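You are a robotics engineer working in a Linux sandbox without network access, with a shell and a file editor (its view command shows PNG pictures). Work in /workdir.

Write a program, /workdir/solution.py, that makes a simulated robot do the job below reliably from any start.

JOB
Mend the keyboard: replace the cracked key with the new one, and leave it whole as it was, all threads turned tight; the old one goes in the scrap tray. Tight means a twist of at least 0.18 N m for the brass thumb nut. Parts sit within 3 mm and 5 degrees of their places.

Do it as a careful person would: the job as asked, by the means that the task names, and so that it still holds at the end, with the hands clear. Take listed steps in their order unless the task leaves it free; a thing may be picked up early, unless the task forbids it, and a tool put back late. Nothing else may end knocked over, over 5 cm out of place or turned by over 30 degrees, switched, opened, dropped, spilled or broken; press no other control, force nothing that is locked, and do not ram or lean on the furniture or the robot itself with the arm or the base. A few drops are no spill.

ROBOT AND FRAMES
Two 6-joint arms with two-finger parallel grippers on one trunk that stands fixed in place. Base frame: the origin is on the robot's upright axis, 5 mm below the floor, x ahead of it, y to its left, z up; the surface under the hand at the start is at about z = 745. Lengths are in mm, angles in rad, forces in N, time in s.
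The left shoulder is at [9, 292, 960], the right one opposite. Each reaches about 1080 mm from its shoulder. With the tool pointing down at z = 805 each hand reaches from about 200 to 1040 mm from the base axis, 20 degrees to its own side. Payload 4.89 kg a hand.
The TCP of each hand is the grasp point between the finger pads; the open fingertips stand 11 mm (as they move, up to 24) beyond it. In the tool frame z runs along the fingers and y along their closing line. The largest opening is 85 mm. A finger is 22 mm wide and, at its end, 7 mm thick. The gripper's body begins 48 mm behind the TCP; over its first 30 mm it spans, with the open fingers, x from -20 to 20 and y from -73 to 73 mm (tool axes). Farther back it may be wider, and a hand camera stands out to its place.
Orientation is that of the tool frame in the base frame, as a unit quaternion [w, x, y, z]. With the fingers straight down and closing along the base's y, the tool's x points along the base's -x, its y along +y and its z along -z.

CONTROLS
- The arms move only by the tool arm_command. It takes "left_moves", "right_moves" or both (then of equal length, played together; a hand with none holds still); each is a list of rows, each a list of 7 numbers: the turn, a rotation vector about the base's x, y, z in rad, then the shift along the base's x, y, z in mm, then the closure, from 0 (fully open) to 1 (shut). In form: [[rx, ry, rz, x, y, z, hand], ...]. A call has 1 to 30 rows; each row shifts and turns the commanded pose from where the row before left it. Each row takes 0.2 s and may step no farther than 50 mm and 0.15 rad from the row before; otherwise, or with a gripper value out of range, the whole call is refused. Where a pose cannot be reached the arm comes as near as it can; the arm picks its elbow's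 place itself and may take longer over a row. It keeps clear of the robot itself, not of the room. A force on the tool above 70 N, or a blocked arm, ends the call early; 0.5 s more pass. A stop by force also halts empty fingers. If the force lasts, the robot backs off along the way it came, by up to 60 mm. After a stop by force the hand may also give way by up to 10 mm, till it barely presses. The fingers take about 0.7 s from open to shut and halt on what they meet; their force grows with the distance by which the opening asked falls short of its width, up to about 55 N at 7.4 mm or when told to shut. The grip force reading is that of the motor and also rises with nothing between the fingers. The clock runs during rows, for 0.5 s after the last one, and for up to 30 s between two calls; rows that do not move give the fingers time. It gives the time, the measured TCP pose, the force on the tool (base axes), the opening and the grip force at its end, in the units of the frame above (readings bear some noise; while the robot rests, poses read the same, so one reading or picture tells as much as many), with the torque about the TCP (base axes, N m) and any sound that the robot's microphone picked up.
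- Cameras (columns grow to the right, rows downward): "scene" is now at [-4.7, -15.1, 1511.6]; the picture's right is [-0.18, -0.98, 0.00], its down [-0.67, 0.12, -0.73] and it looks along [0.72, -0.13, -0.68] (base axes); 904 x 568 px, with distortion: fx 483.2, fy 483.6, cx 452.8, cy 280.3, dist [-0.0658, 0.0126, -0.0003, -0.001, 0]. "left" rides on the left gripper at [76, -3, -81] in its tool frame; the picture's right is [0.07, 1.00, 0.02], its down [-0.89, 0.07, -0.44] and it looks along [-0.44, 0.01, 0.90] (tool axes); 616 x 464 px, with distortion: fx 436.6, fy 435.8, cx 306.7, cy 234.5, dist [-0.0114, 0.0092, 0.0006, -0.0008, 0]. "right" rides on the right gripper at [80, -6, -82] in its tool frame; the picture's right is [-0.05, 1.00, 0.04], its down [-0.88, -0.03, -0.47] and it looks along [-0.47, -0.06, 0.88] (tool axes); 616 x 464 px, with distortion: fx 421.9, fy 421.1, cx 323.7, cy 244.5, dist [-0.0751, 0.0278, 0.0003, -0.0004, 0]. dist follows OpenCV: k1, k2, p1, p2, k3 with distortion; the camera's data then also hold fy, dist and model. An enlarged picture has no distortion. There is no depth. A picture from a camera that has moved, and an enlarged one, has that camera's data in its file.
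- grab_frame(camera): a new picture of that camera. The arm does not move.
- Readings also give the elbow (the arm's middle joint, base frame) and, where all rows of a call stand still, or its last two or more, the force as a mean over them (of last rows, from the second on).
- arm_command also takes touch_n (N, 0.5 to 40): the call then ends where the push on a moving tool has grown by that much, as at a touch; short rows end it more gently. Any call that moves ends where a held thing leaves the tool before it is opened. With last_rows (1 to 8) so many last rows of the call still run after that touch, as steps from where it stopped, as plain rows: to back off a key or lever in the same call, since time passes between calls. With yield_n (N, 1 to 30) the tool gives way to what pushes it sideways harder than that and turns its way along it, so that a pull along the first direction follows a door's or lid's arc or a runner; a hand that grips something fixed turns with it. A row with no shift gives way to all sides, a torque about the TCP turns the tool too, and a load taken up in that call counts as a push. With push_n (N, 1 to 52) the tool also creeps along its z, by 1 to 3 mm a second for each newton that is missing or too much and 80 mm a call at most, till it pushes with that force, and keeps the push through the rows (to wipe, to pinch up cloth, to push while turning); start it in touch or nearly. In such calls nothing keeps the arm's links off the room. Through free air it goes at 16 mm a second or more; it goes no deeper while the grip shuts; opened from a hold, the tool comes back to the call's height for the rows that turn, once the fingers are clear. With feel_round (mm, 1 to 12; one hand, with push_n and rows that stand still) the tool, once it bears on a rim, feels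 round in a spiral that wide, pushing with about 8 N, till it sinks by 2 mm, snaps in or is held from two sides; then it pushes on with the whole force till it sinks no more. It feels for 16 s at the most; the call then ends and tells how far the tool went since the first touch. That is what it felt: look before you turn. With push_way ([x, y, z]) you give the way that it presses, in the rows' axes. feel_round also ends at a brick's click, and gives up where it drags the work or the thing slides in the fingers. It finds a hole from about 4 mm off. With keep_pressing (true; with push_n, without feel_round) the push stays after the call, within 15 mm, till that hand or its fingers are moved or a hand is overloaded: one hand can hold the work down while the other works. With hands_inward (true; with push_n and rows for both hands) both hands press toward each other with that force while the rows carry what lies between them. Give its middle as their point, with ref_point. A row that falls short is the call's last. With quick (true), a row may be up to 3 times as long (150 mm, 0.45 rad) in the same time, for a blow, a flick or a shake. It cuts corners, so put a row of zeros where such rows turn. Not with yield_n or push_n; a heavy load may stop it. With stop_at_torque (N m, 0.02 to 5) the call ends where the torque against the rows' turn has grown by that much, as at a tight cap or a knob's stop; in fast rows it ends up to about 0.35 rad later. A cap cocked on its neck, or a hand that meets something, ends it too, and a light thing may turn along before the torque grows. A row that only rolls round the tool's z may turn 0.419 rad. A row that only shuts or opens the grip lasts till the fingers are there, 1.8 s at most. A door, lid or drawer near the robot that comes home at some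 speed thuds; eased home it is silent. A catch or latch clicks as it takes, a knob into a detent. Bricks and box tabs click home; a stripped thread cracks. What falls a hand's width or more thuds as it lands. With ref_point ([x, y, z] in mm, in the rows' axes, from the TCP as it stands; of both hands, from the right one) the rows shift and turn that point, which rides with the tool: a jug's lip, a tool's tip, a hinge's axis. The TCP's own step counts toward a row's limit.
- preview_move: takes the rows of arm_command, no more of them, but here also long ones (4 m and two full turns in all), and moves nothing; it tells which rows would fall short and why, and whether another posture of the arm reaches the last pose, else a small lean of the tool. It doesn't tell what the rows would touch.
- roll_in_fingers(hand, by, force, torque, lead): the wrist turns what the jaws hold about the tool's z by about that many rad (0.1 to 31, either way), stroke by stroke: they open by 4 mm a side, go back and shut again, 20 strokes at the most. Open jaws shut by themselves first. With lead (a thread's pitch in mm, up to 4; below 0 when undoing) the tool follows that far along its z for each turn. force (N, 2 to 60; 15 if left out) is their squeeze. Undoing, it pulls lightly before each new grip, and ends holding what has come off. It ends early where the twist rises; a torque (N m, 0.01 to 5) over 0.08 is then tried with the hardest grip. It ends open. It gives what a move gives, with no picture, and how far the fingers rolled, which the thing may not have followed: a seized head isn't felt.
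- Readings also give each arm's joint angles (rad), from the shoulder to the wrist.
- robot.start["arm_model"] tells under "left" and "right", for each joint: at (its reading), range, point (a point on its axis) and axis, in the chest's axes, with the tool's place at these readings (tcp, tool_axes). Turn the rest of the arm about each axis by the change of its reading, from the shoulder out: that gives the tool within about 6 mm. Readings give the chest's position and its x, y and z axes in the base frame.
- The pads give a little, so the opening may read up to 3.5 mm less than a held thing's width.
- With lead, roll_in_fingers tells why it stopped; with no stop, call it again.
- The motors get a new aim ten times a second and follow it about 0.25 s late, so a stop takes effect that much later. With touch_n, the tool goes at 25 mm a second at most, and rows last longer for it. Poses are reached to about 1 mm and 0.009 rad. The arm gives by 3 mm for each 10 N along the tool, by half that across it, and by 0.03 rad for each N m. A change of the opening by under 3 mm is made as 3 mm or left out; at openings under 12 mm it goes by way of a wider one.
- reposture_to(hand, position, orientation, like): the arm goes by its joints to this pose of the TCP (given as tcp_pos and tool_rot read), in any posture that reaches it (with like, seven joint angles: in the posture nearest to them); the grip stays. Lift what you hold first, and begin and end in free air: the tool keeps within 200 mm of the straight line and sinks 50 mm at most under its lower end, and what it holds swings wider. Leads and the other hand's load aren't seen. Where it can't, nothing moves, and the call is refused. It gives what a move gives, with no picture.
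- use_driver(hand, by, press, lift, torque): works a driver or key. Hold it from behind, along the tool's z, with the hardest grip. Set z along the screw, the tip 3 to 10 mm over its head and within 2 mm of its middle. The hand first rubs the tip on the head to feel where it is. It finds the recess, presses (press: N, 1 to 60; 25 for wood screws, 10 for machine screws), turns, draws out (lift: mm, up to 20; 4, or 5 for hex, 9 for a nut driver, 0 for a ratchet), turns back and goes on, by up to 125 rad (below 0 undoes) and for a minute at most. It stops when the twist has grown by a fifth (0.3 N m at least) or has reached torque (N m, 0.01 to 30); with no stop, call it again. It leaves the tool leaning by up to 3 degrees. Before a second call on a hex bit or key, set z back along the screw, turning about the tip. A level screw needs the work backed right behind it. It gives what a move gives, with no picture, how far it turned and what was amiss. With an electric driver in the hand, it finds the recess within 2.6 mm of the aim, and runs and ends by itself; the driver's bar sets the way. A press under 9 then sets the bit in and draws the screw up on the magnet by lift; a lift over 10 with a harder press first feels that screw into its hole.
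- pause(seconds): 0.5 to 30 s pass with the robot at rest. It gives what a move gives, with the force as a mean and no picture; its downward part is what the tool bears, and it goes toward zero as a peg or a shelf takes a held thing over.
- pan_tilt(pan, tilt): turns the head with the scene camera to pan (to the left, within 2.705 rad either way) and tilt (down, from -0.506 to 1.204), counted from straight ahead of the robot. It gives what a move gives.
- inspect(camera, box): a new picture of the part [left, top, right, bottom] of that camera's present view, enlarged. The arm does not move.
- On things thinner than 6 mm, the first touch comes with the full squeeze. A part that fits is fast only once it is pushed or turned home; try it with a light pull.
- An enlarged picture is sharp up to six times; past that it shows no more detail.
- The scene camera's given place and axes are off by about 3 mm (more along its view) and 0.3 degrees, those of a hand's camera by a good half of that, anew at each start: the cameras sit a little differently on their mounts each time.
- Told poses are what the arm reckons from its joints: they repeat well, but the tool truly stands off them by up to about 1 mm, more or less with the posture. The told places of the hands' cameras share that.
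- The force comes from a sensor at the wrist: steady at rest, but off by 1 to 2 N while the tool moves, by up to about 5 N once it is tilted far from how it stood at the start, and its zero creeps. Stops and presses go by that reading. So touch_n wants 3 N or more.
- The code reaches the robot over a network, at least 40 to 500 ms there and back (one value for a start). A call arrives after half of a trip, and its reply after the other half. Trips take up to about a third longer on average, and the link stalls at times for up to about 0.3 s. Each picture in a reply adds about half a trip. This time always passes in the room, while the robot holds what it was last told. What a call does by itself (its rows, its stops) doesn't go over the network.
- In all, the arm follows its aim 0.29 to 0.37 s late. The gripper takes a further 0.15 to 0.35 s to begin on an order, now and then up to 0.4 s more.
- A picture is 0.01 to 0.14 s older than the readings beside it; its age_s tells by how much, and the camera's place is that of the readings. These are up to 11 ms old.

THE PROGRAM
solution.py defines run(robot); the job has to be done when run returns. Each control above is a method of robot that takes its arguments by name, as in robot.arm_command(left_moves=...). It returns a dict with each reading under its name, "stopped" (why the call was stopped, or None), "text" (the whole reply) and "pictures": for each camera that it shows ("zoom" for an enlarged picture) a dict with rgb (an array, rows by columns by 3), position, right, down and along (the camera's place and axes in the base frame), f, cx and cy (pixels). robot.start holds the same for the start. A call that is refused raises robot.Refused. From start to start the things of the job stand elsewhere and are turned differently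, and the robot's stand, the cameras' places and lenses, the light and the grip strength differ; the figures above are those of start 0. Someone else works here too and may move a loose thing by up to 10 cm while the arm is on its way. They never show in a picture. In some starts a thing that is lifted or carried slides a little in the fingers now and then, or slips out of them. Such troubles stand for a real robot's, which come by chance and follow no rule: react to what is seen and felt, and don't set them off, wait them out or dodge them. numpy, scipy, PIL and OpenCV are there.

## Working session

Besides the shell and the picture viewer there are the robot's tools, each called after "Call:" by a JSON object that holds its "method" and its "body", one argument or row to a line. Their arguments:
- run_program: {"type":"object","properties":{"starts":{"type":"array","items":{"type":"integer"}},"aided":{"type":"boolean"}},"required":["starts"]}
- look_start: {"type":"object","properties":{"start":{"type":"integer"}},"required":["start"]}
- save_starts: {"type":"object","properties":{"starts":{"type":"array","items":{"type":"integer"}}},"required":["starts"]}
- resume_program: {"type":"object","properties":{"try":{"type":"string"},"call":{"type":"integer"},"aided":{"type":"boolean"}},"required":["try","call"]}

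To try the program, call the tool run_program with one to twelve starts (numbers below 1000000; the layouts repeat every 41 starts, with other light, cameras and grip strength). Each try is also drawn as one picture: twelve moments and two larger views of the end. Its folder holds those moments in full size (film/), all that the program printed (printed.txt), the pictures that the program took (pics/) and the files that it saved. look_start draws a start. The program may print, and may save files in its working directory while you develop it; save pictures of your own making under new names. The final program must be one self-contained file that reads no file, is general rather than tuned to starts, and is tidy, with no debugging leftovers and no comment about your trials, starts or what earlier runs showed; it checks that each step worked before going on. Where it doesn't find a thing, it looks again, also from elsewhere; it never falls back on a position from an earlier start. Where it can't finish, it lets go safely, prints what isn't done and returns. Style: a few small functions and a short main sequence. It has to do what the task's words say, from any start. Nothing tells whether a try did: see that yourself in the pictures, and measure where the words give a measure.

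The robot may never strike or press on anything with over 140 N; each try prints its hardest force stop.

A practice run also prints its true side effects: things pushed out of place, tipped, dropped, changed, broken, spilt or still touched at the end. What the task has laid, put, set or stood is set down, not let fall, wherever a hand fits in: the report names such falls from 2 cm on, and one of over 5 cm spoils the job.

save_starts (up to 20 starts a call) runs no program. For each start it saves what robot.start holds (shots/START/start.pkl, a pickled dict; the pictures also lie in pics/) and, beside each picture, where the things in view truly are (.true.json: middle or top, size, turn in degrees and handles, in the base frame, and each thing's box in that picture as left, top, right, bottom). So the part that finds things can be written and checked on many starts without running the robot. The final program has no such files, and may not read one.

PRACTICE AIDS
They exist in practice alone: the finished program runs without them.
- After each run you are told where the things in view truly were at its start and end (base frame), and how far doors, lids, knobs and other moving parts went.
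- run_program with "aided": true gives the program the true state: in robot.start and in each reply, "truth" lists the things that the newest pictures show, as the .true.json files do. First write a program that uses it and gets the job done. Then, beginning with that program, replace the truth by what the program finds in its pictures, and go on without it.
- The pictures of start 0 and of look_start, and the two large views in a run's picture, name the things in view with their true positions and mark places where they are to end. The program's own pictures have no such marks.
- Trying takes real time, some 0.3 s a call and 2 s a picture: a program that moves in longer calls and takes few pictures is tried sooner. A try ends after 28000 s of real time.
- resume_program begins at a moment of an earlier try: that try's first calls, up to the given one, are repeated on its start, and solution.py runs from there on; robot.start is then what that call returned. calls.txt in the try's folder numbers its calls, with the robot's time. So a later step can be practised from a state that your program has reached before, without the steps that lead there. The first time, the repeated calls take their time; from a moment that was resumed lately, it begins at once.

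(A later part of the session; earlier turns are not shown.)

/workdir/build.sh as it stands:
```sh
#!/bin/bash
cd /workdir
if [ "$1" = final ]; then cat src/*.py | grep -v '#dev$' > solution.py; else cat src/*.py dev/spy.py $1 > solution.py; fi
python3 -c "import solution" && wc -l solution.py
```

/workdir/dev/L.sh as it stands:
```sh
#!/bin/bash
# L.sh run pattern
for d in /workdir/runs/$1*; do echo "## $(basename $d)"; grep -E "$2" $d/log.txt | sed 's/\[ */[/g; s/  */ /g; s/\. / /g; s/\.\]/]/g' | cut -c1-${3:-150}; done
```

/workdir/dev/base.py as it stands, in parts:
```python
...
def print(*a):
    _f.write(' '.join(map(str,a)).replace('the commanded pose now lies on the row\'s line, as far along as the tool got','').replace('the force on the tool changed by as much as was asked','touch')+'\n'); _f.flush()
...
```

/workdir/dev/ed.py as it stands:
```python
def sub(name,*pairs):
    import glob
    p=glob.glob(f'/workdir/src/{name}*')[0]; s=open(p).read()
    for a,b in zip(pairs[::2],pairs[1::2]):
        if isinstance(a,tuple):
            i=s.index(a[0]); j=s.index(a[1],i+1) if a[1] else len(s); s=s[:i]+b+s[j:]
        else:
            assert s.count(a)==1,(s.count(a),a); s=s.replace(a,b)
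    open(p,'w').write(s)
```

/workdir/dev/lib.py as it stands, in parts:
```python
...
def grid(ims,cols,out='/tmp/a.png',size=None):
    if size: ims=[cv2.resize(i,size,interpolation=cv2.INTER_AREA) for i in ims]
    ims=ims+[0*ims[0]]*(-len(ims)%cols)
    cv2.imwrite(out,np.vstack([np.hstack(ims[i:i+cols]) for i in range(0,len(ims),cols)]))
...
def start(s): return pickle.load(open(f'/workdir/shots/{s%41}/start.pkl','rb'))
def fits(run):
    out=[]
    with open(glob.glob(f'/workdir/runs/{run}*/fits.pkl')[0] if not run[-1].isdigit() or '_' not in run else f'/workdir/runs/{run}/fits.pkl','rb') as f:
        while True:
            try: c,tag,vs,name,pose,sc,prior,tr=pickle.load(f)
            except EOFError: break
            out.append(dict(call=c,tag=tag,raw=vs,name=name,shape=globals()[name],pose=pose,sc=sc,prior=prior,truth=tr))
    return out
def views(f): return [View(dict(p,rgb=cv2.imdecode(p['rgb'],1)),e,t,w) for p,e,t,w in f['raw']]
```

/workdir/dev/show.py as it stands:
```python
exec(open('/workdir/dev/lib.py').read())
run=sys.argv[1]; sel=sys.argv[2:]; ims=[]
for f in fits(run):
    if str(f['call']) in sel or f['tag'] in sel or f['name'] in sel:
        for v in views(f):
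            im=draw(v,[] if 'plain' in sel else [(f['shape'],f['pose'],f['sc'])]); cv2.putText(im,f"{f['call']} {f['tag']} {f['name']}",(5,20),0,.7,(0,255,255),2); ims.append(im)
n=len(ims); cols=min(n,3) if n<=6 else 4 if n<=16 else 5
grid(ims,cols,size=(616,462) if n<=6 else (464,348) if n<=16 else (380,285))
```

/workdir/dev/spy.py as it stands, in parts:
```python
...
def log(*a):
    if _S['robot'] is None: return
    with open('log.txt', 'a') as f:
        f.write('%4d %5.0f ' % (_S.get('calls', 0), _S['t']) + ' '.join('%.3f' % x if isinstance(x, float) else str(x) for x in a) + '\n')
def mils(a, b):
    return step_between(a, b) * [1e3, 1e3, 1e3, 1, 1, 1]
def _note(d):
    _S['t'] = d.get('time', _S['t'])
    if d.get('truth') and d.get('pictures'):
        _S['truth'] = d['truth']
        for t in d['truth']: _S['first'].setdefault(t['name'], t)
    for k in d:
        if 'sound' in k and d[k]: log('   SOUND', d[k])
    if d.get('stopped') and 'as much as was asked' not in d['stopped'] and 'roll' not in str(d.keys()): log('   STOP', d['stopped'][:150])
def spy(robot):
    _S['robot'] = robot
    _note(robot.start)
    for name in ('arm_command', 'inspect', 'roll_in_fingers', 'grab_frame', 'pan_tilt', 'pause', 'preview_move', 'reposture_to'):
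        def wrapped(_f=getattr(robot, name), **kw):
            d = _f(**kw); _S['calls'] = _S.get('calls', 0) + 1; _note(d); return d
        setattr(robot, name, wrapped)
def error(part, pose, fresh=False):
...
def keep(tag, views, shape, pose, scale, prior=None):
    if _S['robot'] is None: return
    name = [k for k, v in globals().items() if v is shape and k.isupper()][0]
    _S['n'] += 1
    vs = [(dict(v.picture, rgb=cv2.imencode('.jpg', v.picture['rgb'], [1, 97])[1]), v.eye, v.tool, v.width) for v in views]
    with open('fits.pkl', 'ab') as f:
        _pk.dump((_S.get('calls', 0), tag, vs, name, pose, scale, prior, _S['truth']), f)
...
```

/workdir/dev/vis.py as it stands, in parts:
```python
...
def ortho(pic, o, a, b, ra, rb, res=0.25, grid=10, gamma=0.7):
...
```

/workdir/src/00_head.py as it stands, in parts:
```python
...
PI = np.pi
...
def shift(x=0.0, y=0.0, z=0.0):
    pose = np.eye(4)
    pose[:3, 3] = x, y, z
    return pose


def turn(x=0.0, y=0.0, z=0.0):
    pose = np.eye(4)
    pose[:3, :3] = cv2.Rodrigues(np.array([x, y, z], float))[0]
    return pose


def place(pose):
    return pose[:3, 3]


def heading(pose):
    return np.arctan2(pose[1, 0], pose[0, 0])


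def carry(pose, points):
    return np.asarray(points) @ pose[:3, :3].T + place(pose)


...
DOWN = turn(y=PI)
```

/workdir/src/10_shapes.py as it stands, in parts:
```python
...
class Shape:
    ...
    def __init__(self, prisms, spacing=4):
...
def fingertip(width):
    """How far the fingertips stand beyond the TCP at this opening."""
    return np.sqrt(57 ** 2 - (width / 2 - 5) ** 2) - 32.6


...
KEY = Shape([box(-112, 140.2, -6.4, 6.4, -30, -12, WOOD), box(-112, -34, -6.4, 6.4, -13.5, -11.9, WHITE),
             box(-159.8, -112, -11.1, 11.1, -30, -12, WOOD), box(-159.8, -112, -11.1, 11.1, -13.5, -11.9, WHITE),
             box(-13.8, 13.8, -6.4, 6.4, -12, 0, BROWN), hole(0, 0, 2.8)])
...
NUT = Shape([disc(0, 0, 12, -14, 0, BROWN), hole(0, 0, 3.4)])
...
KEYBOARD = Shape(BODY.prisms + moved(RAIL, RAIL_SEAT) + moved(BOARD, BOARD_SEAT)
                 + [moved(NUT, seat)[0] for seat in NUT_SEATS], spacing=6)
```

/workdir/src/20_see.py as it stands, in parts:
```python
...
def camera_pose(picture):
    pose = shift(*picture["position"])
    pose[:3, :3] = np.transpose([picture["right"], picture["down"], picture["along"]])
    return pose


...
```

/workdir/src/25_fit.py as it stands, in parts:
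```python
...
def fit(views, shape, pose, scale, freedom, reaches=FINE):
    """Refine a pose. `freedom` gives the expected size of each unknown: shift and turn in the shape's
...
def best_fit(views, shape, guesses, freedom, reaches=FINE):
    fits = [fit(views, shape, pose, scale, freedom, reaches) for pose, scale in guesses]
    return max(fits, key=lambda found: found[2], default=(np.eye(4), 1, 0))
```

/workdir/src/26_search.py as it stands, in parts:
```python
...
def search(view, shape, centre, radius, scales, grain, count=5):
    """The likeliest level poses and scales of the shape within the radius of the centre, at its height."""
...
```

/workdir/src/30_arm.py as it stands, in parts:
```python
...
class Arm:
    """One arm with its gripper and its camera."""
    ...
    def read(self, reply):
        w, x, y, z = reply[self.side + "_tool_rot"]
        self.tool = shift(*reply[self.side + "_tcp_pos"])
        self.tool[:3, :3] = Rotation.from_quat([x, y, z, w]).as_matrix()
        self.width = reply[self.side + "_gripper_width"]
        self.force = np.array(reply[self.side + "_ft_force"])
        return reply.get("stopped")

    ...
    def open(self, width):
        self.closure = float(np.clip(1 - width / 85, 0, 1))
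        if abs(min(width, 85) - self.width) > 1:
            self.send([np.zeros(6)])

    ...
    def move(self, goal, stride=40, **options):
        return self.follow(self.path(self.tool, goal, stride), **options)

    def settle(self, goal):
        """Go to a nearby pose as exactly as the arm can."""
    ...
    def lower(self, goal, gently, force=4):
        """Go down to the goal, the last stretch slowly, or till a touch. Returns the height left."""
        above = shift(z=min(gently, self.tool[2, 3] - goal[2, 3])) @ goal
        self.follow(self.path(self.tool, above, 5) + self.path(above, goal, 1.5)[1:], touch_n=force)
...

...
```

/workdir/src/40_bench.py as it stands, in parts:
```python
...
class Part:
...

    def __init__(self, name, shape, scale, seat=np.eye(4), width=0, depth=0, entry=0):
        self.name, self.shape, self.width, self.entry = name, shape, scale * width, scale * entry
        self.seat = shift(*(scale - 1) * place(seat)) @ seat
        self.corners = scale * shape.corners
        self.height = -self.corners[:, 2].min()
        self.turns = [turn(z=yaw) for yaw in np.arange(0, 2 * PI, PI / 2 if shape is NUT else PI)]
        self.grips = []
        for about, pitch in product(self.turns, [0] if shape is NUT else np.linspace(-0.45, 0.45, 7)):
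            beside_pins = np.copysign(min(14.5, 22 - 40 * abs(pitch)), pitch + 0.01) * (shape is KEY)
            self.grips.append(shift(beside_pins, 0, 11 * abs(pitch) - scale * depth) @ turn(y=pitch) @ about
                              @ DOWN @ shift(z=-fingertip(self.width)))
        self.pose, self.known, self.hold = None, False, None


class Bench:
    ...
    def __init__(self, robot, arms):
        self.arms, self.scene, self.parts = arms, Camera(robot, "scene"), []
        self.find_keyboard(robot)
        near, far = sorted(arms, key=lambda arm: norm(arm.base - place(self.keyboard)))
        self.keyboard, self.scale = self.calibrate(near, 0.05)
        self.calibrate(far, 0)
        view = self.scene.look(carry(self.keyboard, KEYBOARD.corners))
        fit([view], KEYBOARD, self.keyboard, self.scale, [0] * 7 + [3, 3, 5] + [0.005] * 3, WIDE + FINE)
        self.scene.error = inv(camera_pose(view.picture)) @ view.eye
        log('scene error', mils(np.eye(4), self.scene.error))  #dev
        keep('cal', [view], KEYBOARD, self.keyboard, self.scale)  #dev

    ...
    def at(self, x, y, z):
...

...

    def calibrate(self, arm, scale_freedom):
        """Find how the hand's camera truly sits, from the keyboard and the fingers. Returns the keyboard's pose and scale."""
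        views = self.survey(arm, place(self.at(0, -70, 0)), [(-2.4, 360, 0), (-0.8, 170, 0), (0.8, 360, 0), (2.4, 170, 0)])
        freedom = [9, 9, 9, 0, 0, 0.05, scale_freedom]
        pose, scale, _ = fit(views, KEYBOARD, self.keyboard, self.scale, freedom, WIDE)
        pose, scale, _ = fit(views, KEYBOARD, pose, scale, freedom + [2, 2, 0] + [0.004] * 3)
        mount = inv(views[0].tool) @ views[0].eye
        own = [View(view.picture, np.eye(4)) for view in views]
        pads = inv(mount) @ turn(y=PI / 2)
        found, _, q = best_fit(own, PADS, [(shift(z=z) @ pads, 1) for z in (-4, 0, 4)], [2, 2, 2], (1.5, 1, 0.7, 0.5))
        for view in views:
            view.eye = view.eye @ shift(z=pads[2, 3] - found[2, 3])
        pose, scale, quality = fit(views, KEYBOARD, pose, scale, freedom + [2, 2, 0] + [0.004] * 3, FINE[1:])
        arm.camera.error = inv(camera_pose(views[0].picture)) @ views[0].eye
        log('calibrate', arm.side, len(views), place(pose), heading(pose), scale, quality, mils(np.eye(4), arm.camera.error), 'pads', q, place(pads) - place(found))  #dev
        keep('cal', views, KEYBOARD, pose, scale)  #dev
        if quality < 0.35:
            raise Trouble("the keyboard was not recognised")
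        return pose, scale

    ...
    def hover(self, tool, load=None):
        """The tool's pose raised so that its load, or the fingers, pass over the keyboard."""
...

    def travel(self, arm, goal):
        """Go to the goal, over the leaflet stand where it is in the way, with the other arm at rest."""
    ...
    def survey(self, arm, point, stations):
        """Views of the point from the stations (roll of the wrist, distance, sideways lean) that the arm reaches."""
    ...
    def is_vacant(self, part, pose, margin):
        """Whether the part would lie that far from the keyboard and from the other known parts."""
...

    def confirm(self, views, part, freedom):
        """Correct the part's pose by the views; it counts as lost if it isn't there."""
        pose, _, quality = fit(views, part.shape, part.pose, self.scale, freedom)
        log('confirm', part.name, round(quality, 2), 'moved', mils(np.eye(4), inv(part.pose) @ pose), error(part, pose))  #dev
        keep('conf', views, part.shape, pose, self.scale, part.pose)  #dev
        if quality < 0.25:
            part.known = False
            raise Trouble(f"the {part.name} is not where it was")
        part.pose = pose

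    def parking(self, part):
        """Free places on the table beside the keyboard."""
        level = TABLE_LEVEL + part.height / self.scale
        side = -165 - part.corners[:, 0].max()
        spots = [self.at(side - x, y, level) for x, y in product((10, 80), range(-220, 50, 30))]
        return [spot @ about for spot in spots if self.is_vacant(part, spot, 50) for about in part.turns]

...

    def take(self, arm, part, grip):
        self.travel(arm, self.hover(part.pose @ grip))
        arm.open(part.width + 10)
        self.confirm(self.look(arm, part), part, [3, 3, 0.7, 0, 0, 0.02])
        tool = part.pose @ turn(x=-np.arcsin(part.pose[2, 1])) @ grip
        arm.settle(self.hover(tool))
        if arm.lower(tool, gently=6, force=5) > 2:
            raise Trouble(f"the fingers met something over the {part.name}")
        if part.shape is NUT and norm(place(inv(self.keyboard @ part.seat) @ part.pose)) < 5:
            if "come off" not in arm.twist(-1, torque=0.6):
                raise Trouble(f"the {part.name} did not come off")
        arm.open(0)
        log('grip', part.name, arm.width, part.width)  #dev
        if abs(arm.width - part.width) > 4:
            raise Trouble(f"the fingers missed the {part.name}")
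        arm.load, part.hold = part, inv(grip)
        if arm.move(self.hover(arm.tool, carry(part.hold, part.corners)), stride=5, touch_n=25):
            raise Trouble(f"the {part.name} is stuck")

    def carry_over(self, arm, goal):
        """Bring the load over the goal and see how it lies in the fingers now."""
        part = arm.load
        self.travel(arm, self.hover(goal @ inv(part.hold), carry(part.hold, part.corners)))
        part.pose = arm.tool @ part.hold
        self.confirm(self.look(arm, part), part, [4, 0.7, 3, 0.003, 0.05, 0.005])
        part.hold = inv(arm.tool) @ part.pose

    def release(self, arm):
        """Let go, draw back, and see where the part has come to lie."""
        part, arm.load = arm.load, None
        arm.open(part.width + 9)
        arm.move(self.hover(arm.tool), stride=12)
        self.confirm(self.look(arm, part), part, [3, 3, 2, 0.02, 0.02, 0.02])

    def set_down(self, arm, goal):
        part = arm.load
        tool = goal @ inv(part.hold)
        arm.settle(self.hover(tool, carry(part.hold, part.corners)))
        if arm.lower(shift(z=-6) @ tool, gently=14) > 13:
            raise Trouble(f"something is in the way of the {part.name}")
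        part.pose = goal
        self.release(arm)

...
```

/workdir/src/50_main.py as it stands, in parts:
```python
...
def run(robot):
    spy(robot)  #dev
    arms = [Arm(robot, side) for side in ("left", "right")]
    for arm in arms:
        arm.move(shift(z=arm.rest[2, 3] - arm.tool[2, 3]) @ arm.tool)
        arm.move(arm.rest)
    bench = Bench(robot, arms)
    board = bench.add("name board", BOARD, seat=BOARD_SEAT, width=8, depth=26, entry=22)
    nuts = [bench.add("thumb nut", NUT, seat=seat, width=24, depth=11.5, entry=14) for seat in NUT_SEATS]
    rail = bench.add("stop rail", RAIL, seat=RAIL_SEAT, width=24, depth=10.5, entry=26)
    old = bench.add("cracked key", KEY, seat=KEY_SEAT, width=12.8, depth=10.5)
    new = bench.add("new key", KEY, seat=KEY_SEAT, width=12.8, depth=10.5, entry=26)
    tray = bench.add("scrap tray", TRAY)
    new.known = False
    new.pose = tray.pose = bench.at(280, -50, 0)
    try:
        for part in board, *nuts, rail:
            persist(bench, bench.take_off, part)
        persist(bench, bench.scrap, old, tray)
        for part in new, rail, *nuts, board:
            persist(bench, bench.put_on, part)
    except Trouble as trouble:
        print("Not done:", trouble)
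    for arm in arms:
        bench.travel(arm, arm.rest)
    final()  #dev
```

View /tmp/a.png

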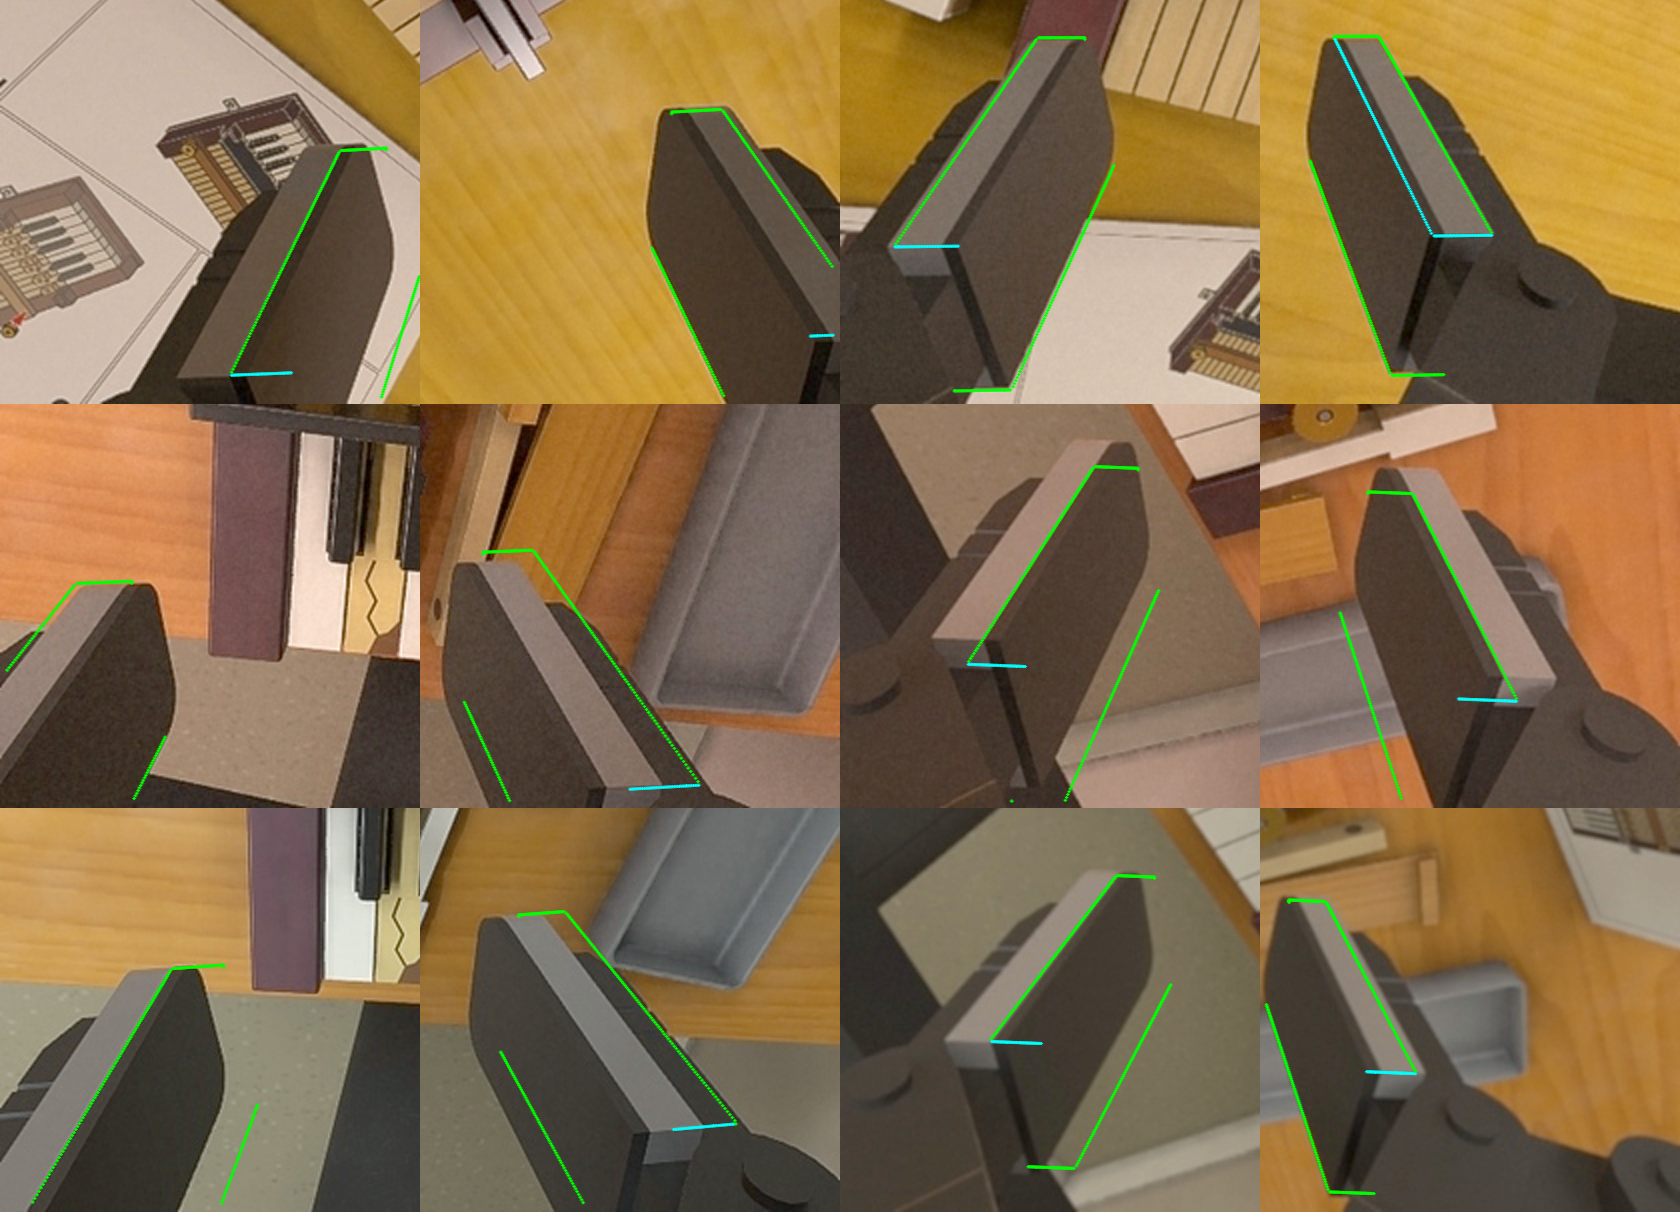

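```bash
cd /workdir; cat >> dev/lib.py <<'E'
def orth(v,P,S,z,ra,rb,res=.1,grid=10):
    pic=dict(v.picture,position=place(v.eye),right=v.eye[:3,0],down=v.eye[:3,1],along=v.eye[:3,2])
    return vis.ortho(pic,carry(P,S*np.array([0,0,z])),S*P[:3,0],S*P[:3,1],ra,rb,res=res,grid=grid)
E
cat > /tmp/t.py <<'E'
exec(open('/workdir/dev/lib.py').read())
ims=[]
for run,c in (('011_start16',119),('010_start5',123),('010_start5',143),('010_start5',35)):
    f=[f for f in fits(run) if f['call']==c and f['tag']=='seat'][0]
    for v in views(f): ims.append(orth(v,f['pose'],f['sc'],-6,(-80,-10),(-105,-35),.16))
grid(ims,4)
E
python3 /tmp/t.py
```

```text
(no output)
```

View /tmp/a.png

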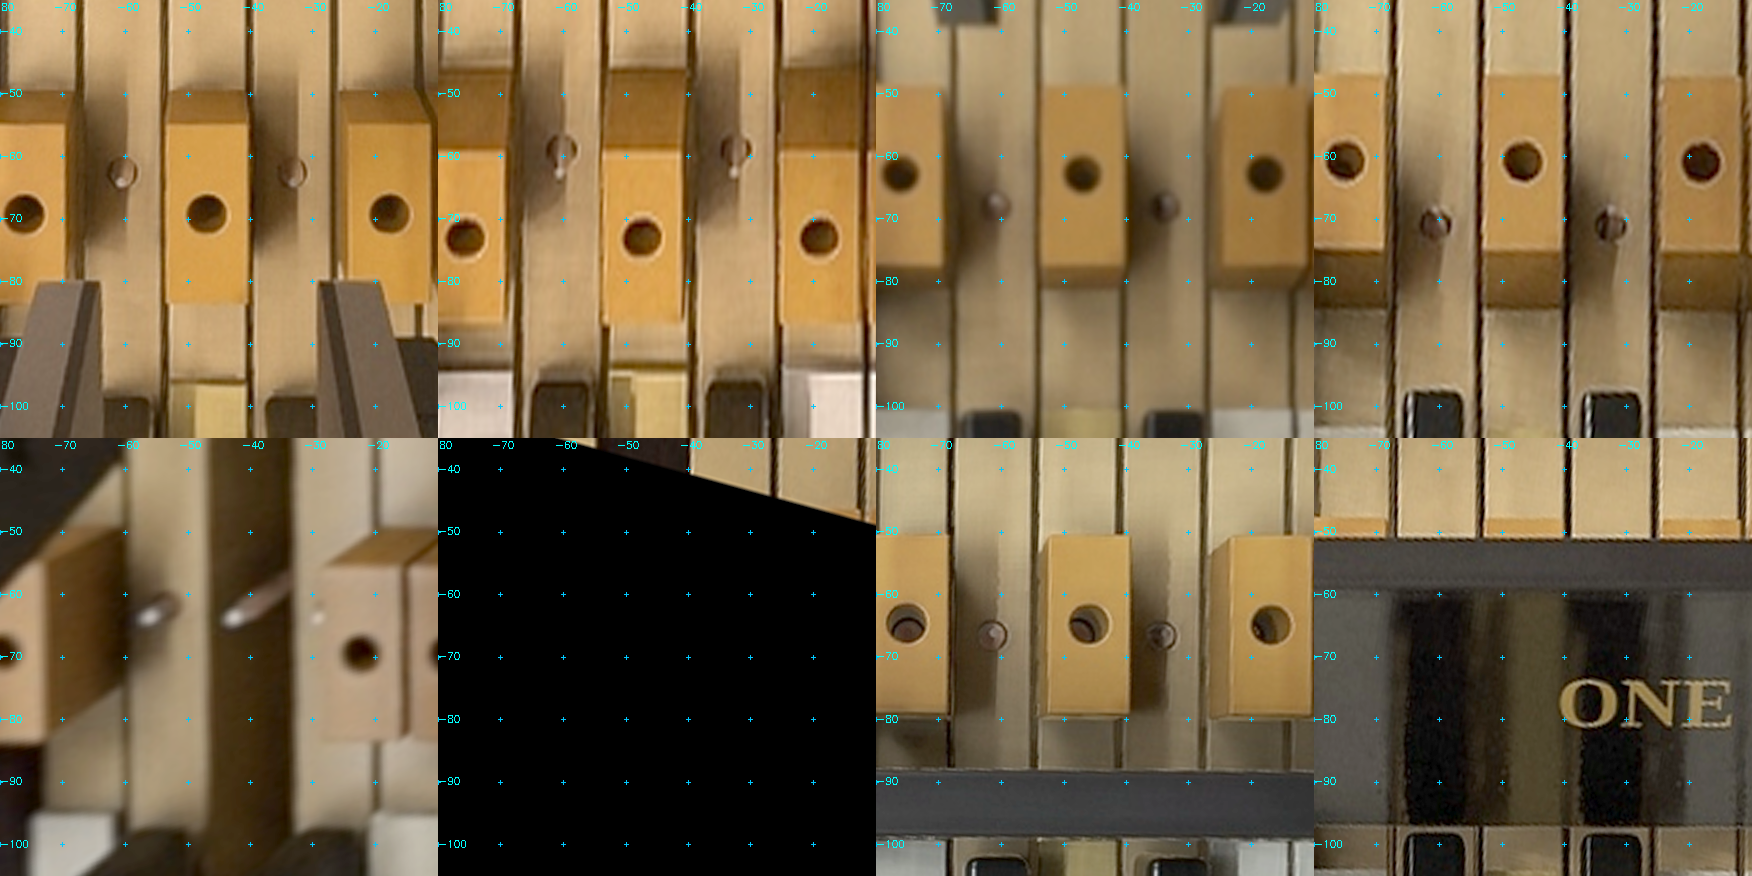

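```bash
cd /workdir; cat > /tmp/e.py <<'E'
def run(robot):
    spy(robot)
    a=Arm(robot,'right'); H=a.tool
    kb=shift(790.4,-139.9,800.)@turn(z=1.424)
    for dx in (0,-14.5):
      for w in (26,23,20,17.5,16):
        a.open(w+8);a.open(w); T=shift(*(dx*kb[:3,1]))@H; T[2,3]=835; a.settle(T); T=T.copy(); T[2,3]=808
        a.lower(T,20); print(dx,a.width,'depth',round(800-a.tool[2,3]+fingertip(a.width),1)); a.move(shift(z=20)@a.tool)
E
./build.sh /tmp/e.py
```

```text
897 solution.py
```

Call:
{"method": "resume_program", "body": {
  "try": "011_start16",
  "call": 119
}}

```text
start 16: the program crashed; ended at 676 s after 0 calls; force stops 0; side effects: none; picture: runs/012_start16/film.png
truly, at the start (base frame, mm): c piano key middle [858.0, -226.0, 785.0], turned 81.0 degrees; c sharp piano key middle [832.0, -212.0, 785.0], turned 81.0 degrees; new key middle [894.0, 2.0, 755.0], turned -100.0 degrees; d sharp piano key middle [837.0, -182.0, 785.0], turned 81.0 degrees; e piano key middle [865.0, -177.0, 785.0], turned 81.0 degrees; f piano key middle [869.0, -152.0, 785.0], turned 81.0 degrees; f sharp piano key middle [843.0, -139.0, 785.0], turned 81.0 degrees; g piano key middle [873.0, -127.0, 785.0], turned 81.0 degrees; g sharp piano key middle [847.0, -111.0, 785.0], turned 81.0 degrees; a piano key middle [876.0, -103.0, 785.0], turned 81.0 degrees; a sharp piano key middle [852.0, -83.0, 785.0], turned 81.0 degrees; b piano key middle [880.0, -78.0, 785.0], turned 81.0 degrees; key stop rail middle [789.0, -140.0, 801.0], turned 81.0 degrees; name board middle [888.0, -155.0, 818.0], turned 81.0 degrees; brass thumb nut middle [774.0, -245.0, 814.0], turned 81.0 degrees; brass thumb nut middle [805.0, -35.0, 814.0], turned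 81.0 degrees
truly, at the end (base frame, mm): c piano key middle [858.0, -226.0, 785.0], turned 81.0 degrees; c sharp piano key middle [832.0, -212.0, 785.0], turned 81.0 degrees; new key middle [894.0, 2.0, 755.0], turned -100.0 degrees; d sharp piano key middle [837.0, -182.0, 785.0], turned 81.0 degrees; e piano key middle [865.0, -177.0, 785.0], turned 81.0 degrees; f piano key middle [869.0, -152.0, 785.0], turned 81.0 degrees; f sharp piano key middle [843.0, -139.0, 785.0], turned 81.0 degrees; g piano key middle [873.0, -127.0, 785.0], turned 81.0 degrees; g sharp piano key middle [847.0, -111.0, 785.0], turned 81.0 degrees; a piano key middle [876.0, -103.0, 785.0], turned 81.0 degrees; a sharp piano key middle [852.0, -83.0, 785.0], turned 81.0 degrees; b piano key middle [880.0, -78.0, 785.0], turned 81.0 degrees; key stop rail middle [913.0, -476.0, 743.0], turned 81.0 degrees; name board middle [725.0, -442.0, 761.0], turned 81.0 degrees; cracked key middle [861.0, -201.0, 785.0], turned 81.0 degrees; scrap tray top [920.0, 193.0, 741.0], turned 94.0 degrees
Traceback (most recent call last):
  File "solution.py", line 892, in run
    a=Arm(robot,'right'); H=a.tool
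  File "solution.py", line 373, in __init__
    self.camera = Camera(robot, side, self)
                  ~~~~~~^^^^^^^^^^^^^^^^^^^
  File "solution.py", line 213, in __init__
    self.lens = robot.start["pictures"][name]
                ~~~~~~~~~~~~~~~~~~~~~~~^^^^^^
KeyError: 'right'
```

```bash
cd /workdir; python3 - <<'E'
s=open('dev/spy.py').read()
s=s.replace("    _note(robot.start)\n","""    _note(robot.start)
    if 'left_tcp_pos' not in robot.start: robot.start.update({k: v for k, v in robot.pause(seconds=0.5).items() if k != 'pictures'})
    for c in ('scene', 'left', 'right'):
        if c not in robot.start['pictures']: robot.start['pictures'][c] = robot.grab_frame(camera=c)['pictures'][c]
""")
open('dev/spy.py','w').write(s)
E
./build.sh /tmp/e.py
```

```text
900 solution.py
```

Call:
{"method": "resume_program", "body": {
  "try": "011_start16",
  "call": 119
}}

```text
start 16: the program ran to its end; ended at 777 s after 55 calls; force stops 0; side effects: the hand isn't clear of wk e; picture: runs/013_start16/film.png
truly, at the start (base frame, mm): c piano key middle [858.0, -226.0, 785.0], turned 81.0 degrees; c sharp piano key middle [832.0, -212.0, 785.0], turned 81.0 degrees; new key middle [894.0, 2.0, 755.0], turned -100.0 degrees; d sharp piano key middle [837.0, -182.0, 785.0], turned 81.0 degrees; e piano key middle [865.0, -177.0, 785.0], turned 81.0 degrees; f piano key middle [869.0, -152.0, 785.0], turned 81.0 degrees; f sharp piano key middle [843.0, -139.0, 785.0], turned 81.0 degrees; g piano key middle [873.0, -127.0, 785.0], turned 81.0 degrees; g sharp piano key middle [847.0, -111.0, 785.0], turned 81.0 degrees; a piano key middle [876.0, -103.0, 785.0], turned 81.0 degrees; a sharp piano key middle [852.0, -83.0, 785.0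], turned 81.0 degrees; b piano key middle [880.0, -78.0, 785.0], turned 81.0 degrees; key stop rail middle [789.0, -140.0, 801.0], turned 81.0 degrees; name board middle [888.0, -155.0, 818.0], turned 81.0 degrees; brass thumb nut middle [774.0, -245.0, 814.0], turned 81.0 degrees; brass thumb nut middle [805.0, -35.0, 814.0], turned 81.0 degrees
truly, at the end (base frame, mm): c piano key middle [858.0, -226.0, 785.0], turned 81.0 degrees; c sharp piano key middle [832.0, -212.0, 785.0], turned 81.0 degrees; new key middle [894.0, 2.0, 755.0], turned -100.0 degrees; d sharp piano key middle [837.0, -182.0, 785.0], turned 81.0 degrees; e piano key middle [865.0, -177.0, 785.0], turned 81.0 degrees; f piano key middle [869.0, -152.0, 785.0], turned 81.0 degrees; f sharp piano key middle [843.0, -139.0, 785.0], turned 81.0 degrees; g piano key middle [873.0, -127.0, 785.0], turned 81.0 degrees; g sharp piano key middle [847.0, -111.0, 785.0], turned 81.0 degrees; a piano key middle [876.0, -103.0, 785.0], turned 81.0 degrees; a sharp piano key middle [852.0, -83.0, 785.0], turned 81.0 degrees; b piano key middle [880.0, -78.0, 785.0], turned 81.0 degrees; key stop rail middle [913.0, -476.0, 743.0], turned 81.0 degrees; name board middle [725.0, -442.0, 761.0], turned 81.0 degrees; cracked key middle [861.0, -201.0, 785.0], turned 81.0 degrees; scrap tray top [920.0, 193.0, 741.0], turned 94.0 degrees
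0 25.9 depth 5.2
0 22.7 depth 5.4
0 19.5 depth 12.1
0 17.9 depth 12.2
0 16.0 depth 11.9
-14.5 25.9 depth 5.2
-14.5 22.7 depth 5.4
-14.5 20.0 depth 8.7
-14.5 17.9 depth 8.8
-14.5 16.0 depth 9.1
```

```bash
cd /workdir; dev/L.sh 011 'confirm|lower' | cut -c1-110 | grep -v cracked | head -56; python3 dev/show.py 011_start5 56 62 67 72; grep -o '"name": "[^"]*"' shots/*/pics/000_*.true.json | cut -d: -f3 | sort | uniq -c
```

```text
## 011_start16
 29 73 confirm name board 0.590 moved [0 0 -3.1 0.5 1 -0.3] ERR [1.2 0.3 -0.4] tilt 0
 31 79 lower -0.700 [-0.3 0 0.3] 19.200
 36 88 confirm name board 0.590 moved [0.1 -5.8 4.8 -0.2 0.3 3.5] ERR [1.9 0.1 2.9] tilt 0
 40 98 lower 8.600 [0.1 0.2 0.8] 8.300
 44 103 confirm name board 0.820 moved [-25 -1 -4.4 -1.1 -0.1 1.8] ERR [0.8 -0 1.4] tilt 0
 48 109 confirm thumb nut 0.710 moved [0 0 0 0.1 1.5 0.5] ERR [0.6 0.6 0.6] tilt 0
 50 115 lower -0.100 [0 -0.1 0.9] 36.000
 59 342 confirm thumb nut 0.590 moved [-0.3 7.8 -0 -0 0.8 -0.6] ERR [-0 0.9 0.4] tilt 1
 63 352 lower 6.500 [0.1 0.7 1.3] 25.600
 67 357 confirm thumb nut 0.770 moved [-4.5 0.2 -0 1.1 -1.1 0.8] ERR [0.9 0.3 1 ] tilt 0
 71 363 confirm thumb nut 0.660 moved [0 0 -0 0.4 1 0.3] ERR [0.4 0 0.4] tilt 0
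 72 368 lower -0.500 [0.2 0.4 0.8] 34.400
 81 596 confirm thumb nut 0.630 moved [0.1 16.1 0 0.4 0.1 -2.2] ERR [0.1 0.4 0.9] tilt 0
 83 604 lower 6.300 [-0.5 0.6 0.8] 25.600
 87 609 confirm thumb nut 0.730 moved [-3.2 1.6 -0.1 -0 -1.1 -0 ] ERR [0.7 -0.6 0.2] tilt 0
 91 615 confirm stop rail 0.770 moved [0 0 0.5 -0 1.2 0.3] ERR [0.3 -0.2 -0.3] tilt 0
 94 623 lower -0.000 [0.4 0.8 0.6] 34.400
 99 631 confirm stop rail 0.550 moved [0.4 2.1 4.6 0.3 -0.1 -0.6] ERR [0.9 0.2 -0.3] tilt 0
 102 640 lower 5.700 [0.1 1.1 1.5] 25.300
 106 645 confirm stop rail 0.680 moved [-8 1 -0.2 -0.4 -0.1 -0.2] ERR [0.9 0.1 -0.1] tilt 0
 121 682 lower 5.200 [-0.6 0.6 1.6] 24.000
 129 695 lower 5.400 [-0.7 0.5 1 ] 24.000
 137 709 lower 5.400 [0.1 0.3 1 ] 24.000
 144 721 lower 5.500 [-0.2 0.5 1.1] 24.000
 151 733 lower 5.400 [-0.2 0.6 1.2] 24.000
## 011_start2
 28 69 confirm name board 0.660 moved [0 0 -3.2 0.4 0.8 -2 ] ERR [0.4 0.9 -4.8] tilt 0
 29 73 lower -0.000 [0.1 -0.4 0.2] 18.500
 34 80 confirm name board 0.750 moved [0.2 -3.9 6.8 -3 0.2 -3.6] ERR [-2.8 -0.2 -9.2] tilt 1
 36 89 lower -0.100 [0.4 -0.3 0.1] 8.400
 40 94 confirm name board 0.740 moved [9.9 -1.4 1.8 -0.5 0.2 -7.4] ERR [-3.3 0.2 -11.1] tilt 0
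 44 100 confirm thumb nut 0.750 moved [0 0 -0 -0.3 1.8 0.6] ERR [-1.2 -0.3 -3 ] tilt 0
 46 106 lower -0.200 [0.3 -0.2 0 ] 35.300
 55 373 confirm thumb nut 0.590 moved [0.2 -3.1 0 -0.5 -0.2 -0.7] ERR [-1.6 -0.4 -2.6] tilt 0
 57 380 lower 6.600 [0.3 0 0.9] 26.000
 61 385 confirm thumb nut 0.550 moved [3.9 7.6 -0.1 0 1 -2.4] ERR [-1.2 -0.4 -5.7] tilt 0
 64 390 confirm thumb nut 0.780 moved [0 0 0 0.4 -0.2 0.2] ERR [-1.2 0.6 -3.4] tilt 0
 65 394 lower 0.400 [0.4 -0.1 0.4] 34.900
 74 618 confirm thumb nut 0.530 moved [0.5 4 -0 -0.5 -0.6 -1.1] ERR [-1.9 -0.3 -2.8] tilt 0
 76 626 lower 5.900 [0.5 -0.5 0.3] 26.000
 80 631 confirm thumb nut 0.570 moved [2.1 5.5 0.3 0.7 1 -2.2] ERR [-1.3 0.5 -5.5] tilt 0
## 011_start5
 28 68 confirm name board 0.660 moved [0 0 -0.7 0.9 1 -2.2] ERR [1.4 1 -3.2] tilt 0
 31 75 lower 0.100 [-0.2 0.3 -0.3] 18.600
 36 83 confirm name board 0.770 moved [2.6 -0.3 7.9 -2.3 0.7 -2.6] ERR [-0.1 0.3 -6.1] tilt 0
 38 91 lower 1.300 [-0.2 0.6 0.1] 8.000
 42 96 confirm name board 0.860 moved [11 1.5 3 -0.5 -0.7 -5.2] ERR [-0.6 0.5 -6.4] tilt 0
 46 103 confirm thumb nut 0.720 moved [0 0 -0 -0.1 1.5 0.6] ERR [-0.1 0 -1 ] tilt 0
 48 108 lower 0.700 [-0.2 0.7 0.3] 35.000
 56 295 confirm thumb nut 0.280 moved [-0.1 21.4 -0.1 0.8 -0.2 -1.2] ERR [0.4 -0.2 6 ] tilt 1
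 59 302 lower 13.500 [0.5 0.8 0.1] 24.700
 62 304 confirm thumb nut 0.310 moved [0.1 77 -0.3 2.8 0.5 0.9] ERR [2.5 0.2 7.6] tilt 2
 64 311 lower 15.400 [-0.2 -0.2 0.1] 24.700
 67 313 confirm thumb nut 0.360 moved [0 -4.1 0.1 -2.5 0.3 1.1] ERR [-0.7 1.1 9.9] tilt 6
 69 320 lower 18.000 [0.5 0.4 0.6] 24.700
     60  "a piano key"
     60  "a sharp piano key"
     60  "b piano key"
    120  "brass thumb nut"
     60  "c piano key"
     60  "c sharp piano key"
     60  "d sharp piano key"
     60  "e piano key"
     60  "f piano key"
     60  "f sharp piano key"
     60  "g piano key"
     60  "g sharp piano key"
     60  "key stop rail"
     60  "name board"
     60  "new key"
```

```bash
cd /workdir; python3 - <<'E'
exec(open('/workdir/dev/ed.py').read())
sub('40',("    def __init__(self, name","        self.pose, self.known, self.hold"),'''    def __init__(self, name, shape, scale, seat=np.eye(4), width=0, depth=0, aside=0, entry=0):
        self.name, self.shape = name, shape
        self.width, self.depth, self.entry, self.corners = (scale * size for size in (width, depth, entry, shape.corners))
        self.seat = shift(*(scale - 1) * place(seat)) @ seat
        self.height = -self.corners[:, 2].min()
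        self.turns = [turn(z=yaw) for yaw in np.arange(0, 2 * PI, PI / 2 if shape is NUT else PI)]
        self.grips = [shift(np.copysign(min(aside, 22 - 40 * abs(pitch)), pitch + 0.01), 0, 11 * abs(pitch) - self.depth)
                      @ turn(y=pitch) @ about @ DOWN @ shift(z=-fingertip(self.width))
                      for about, pitch in product(self.turns, [0] if shape is NUT else np.linspace(-0.45, 0.45, 7))]
''',"[0] * 7 + [3, 3, 5] + [0.005] * 3","[0] * 7 + [1, 1, 1.5] + [0.001] * 3",
("    def calibrate(","        keep('cal', views"),'''    def calibrate(self, arm, scale_freedom):
        """Find how the hand's camera truly sits by viewing the keyboard. Returns the keyboard's pose and scale."""
        views = self.survey(arm, place(self.at(0, -70, 0)), [(-2.4, 360, 0), (-0.8, 170, 0), (0, 230, -0.45),
                                                             (0, 230, 0.45), (0.8, 360, 0), (2.4, 170, 0)])
        guesses = search(views[0], KEYBOARD, place(self.keyboard), 30, [self.scale], 2, 3)
        pose, scale, _ = best_fit(views[:1], KEYBOARD, guesses, [3, 3, 0, 0, 0, 0.02, scale_freedom])
        sight, freedom = place(pose) - place(views[0].eye), [9, 9, 9, 0, 0, 0.05, scale_freedom]
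        guesses = [(shift(*k * sight) @ pose, (1 + k) * scale) for k in set(np.linspace(-1, 1, 5) * scale_freedom)]
        pose, scale, _ = best_fit(views, KEYBOARD, guesses, freedom, (4, 3, 2))
        pose, scale, quality = fit(views, KEYBOARD, pose, scale, freedom + [1] * 3 + [0.001] * 3, np.geomspace(4, 1, 10))
        arm.camera.error = inv(camera_pose(views[0].picture)) @ views[0].eye
        log('calibrate', arm.side, len(views), place(pose), heading(pose), scale, quality, mils(np.eye(4), arm.camera.error))  #dev
''',"self.calibrate(near, 0.05)","self.calibrate(near, 0.04)",
"""    def confirm(self, views, part, freedom):""","""    def confirm(self, views, part, freedom, sags=(0,)):""",
"""        pose, _, quality = fit(views, part.shape, part.pose, self.scale, freedom)
""","""        pose, _, quality = best_fit(views, part.shape, [(shift(z=-sag) @ part.pose, self.scale) for sag in sags], freedom)
""","[4, 0.7, 3, 0.003, 0.05, 0.005])","[2, 0.7, 3, 0.003, 0.05, 0.005], np.arange(0, part.depth, 4))",
"product((10, 80), range(-220, 50, 30))","product((10, 80), range(-235, 50, 65))","self.is_vacant(part, spot, 50)","self.is_vacant(part, spot, 42)",
"""    def take(self, arm, part, grip):
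        self.travel(arm, self.hover(part.pose @ grip))
        arm.open(part.width + 10)
""",'''    def is_home(self, part):
        return norm(place(inv(self.keyboard @ part.seat) @ part.pose)[:2]) < 5

    def opening(self, part):
        """How wide to open for the part: a key's neighbours leave the fingers little room."""
        return part.width + (max(15.3 * self.scale - 12, 3.2) if part.shape is KEY and self.is_home(part) else 12)

    def take(self, arm, part, grip):
        self.travel(arm, self.hover(part.pose @ grip))
        arm.open(self.opening(part))
''',
"if arm.lower(tool, gently=6, force=5) > 2:","if arm.lower(tool, gently=8, force=5) > part.depth - 4:",
"norm(place(inv(self.keyboard @ part.seat) @ part.pose)) < 5:","self.is_home(part):",
"""        if part.shape is NUT and self.is_home""","""        part.hold = inv(shift(z=arm.tool[2, 3] - tool[2, 3]) @ grip)
        if part.shape is NUT and self.is_home""",
"arm.load, part.hold = part, inv(grip)","arm.load = part",
"arm.open(part.width + 9)","arm.open(self.opening(part))",
"if arm.lower(shift(z=-6) @ tool, gently=14) > 13:","if arm.lower(shift(z=-10) @ tool, gently=20) > 21:")
sub('50',"width=12.8, depth=10.5)","width=12.8, depth=11, aside=14.5)","width=12.8, depth=10.5,","width=12.8, depth=13,","width=24, depth=10.5","width=24, depth=11","depth=11.5","depth=12")
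E
./build.sh
```

```text
895 solution.py
```

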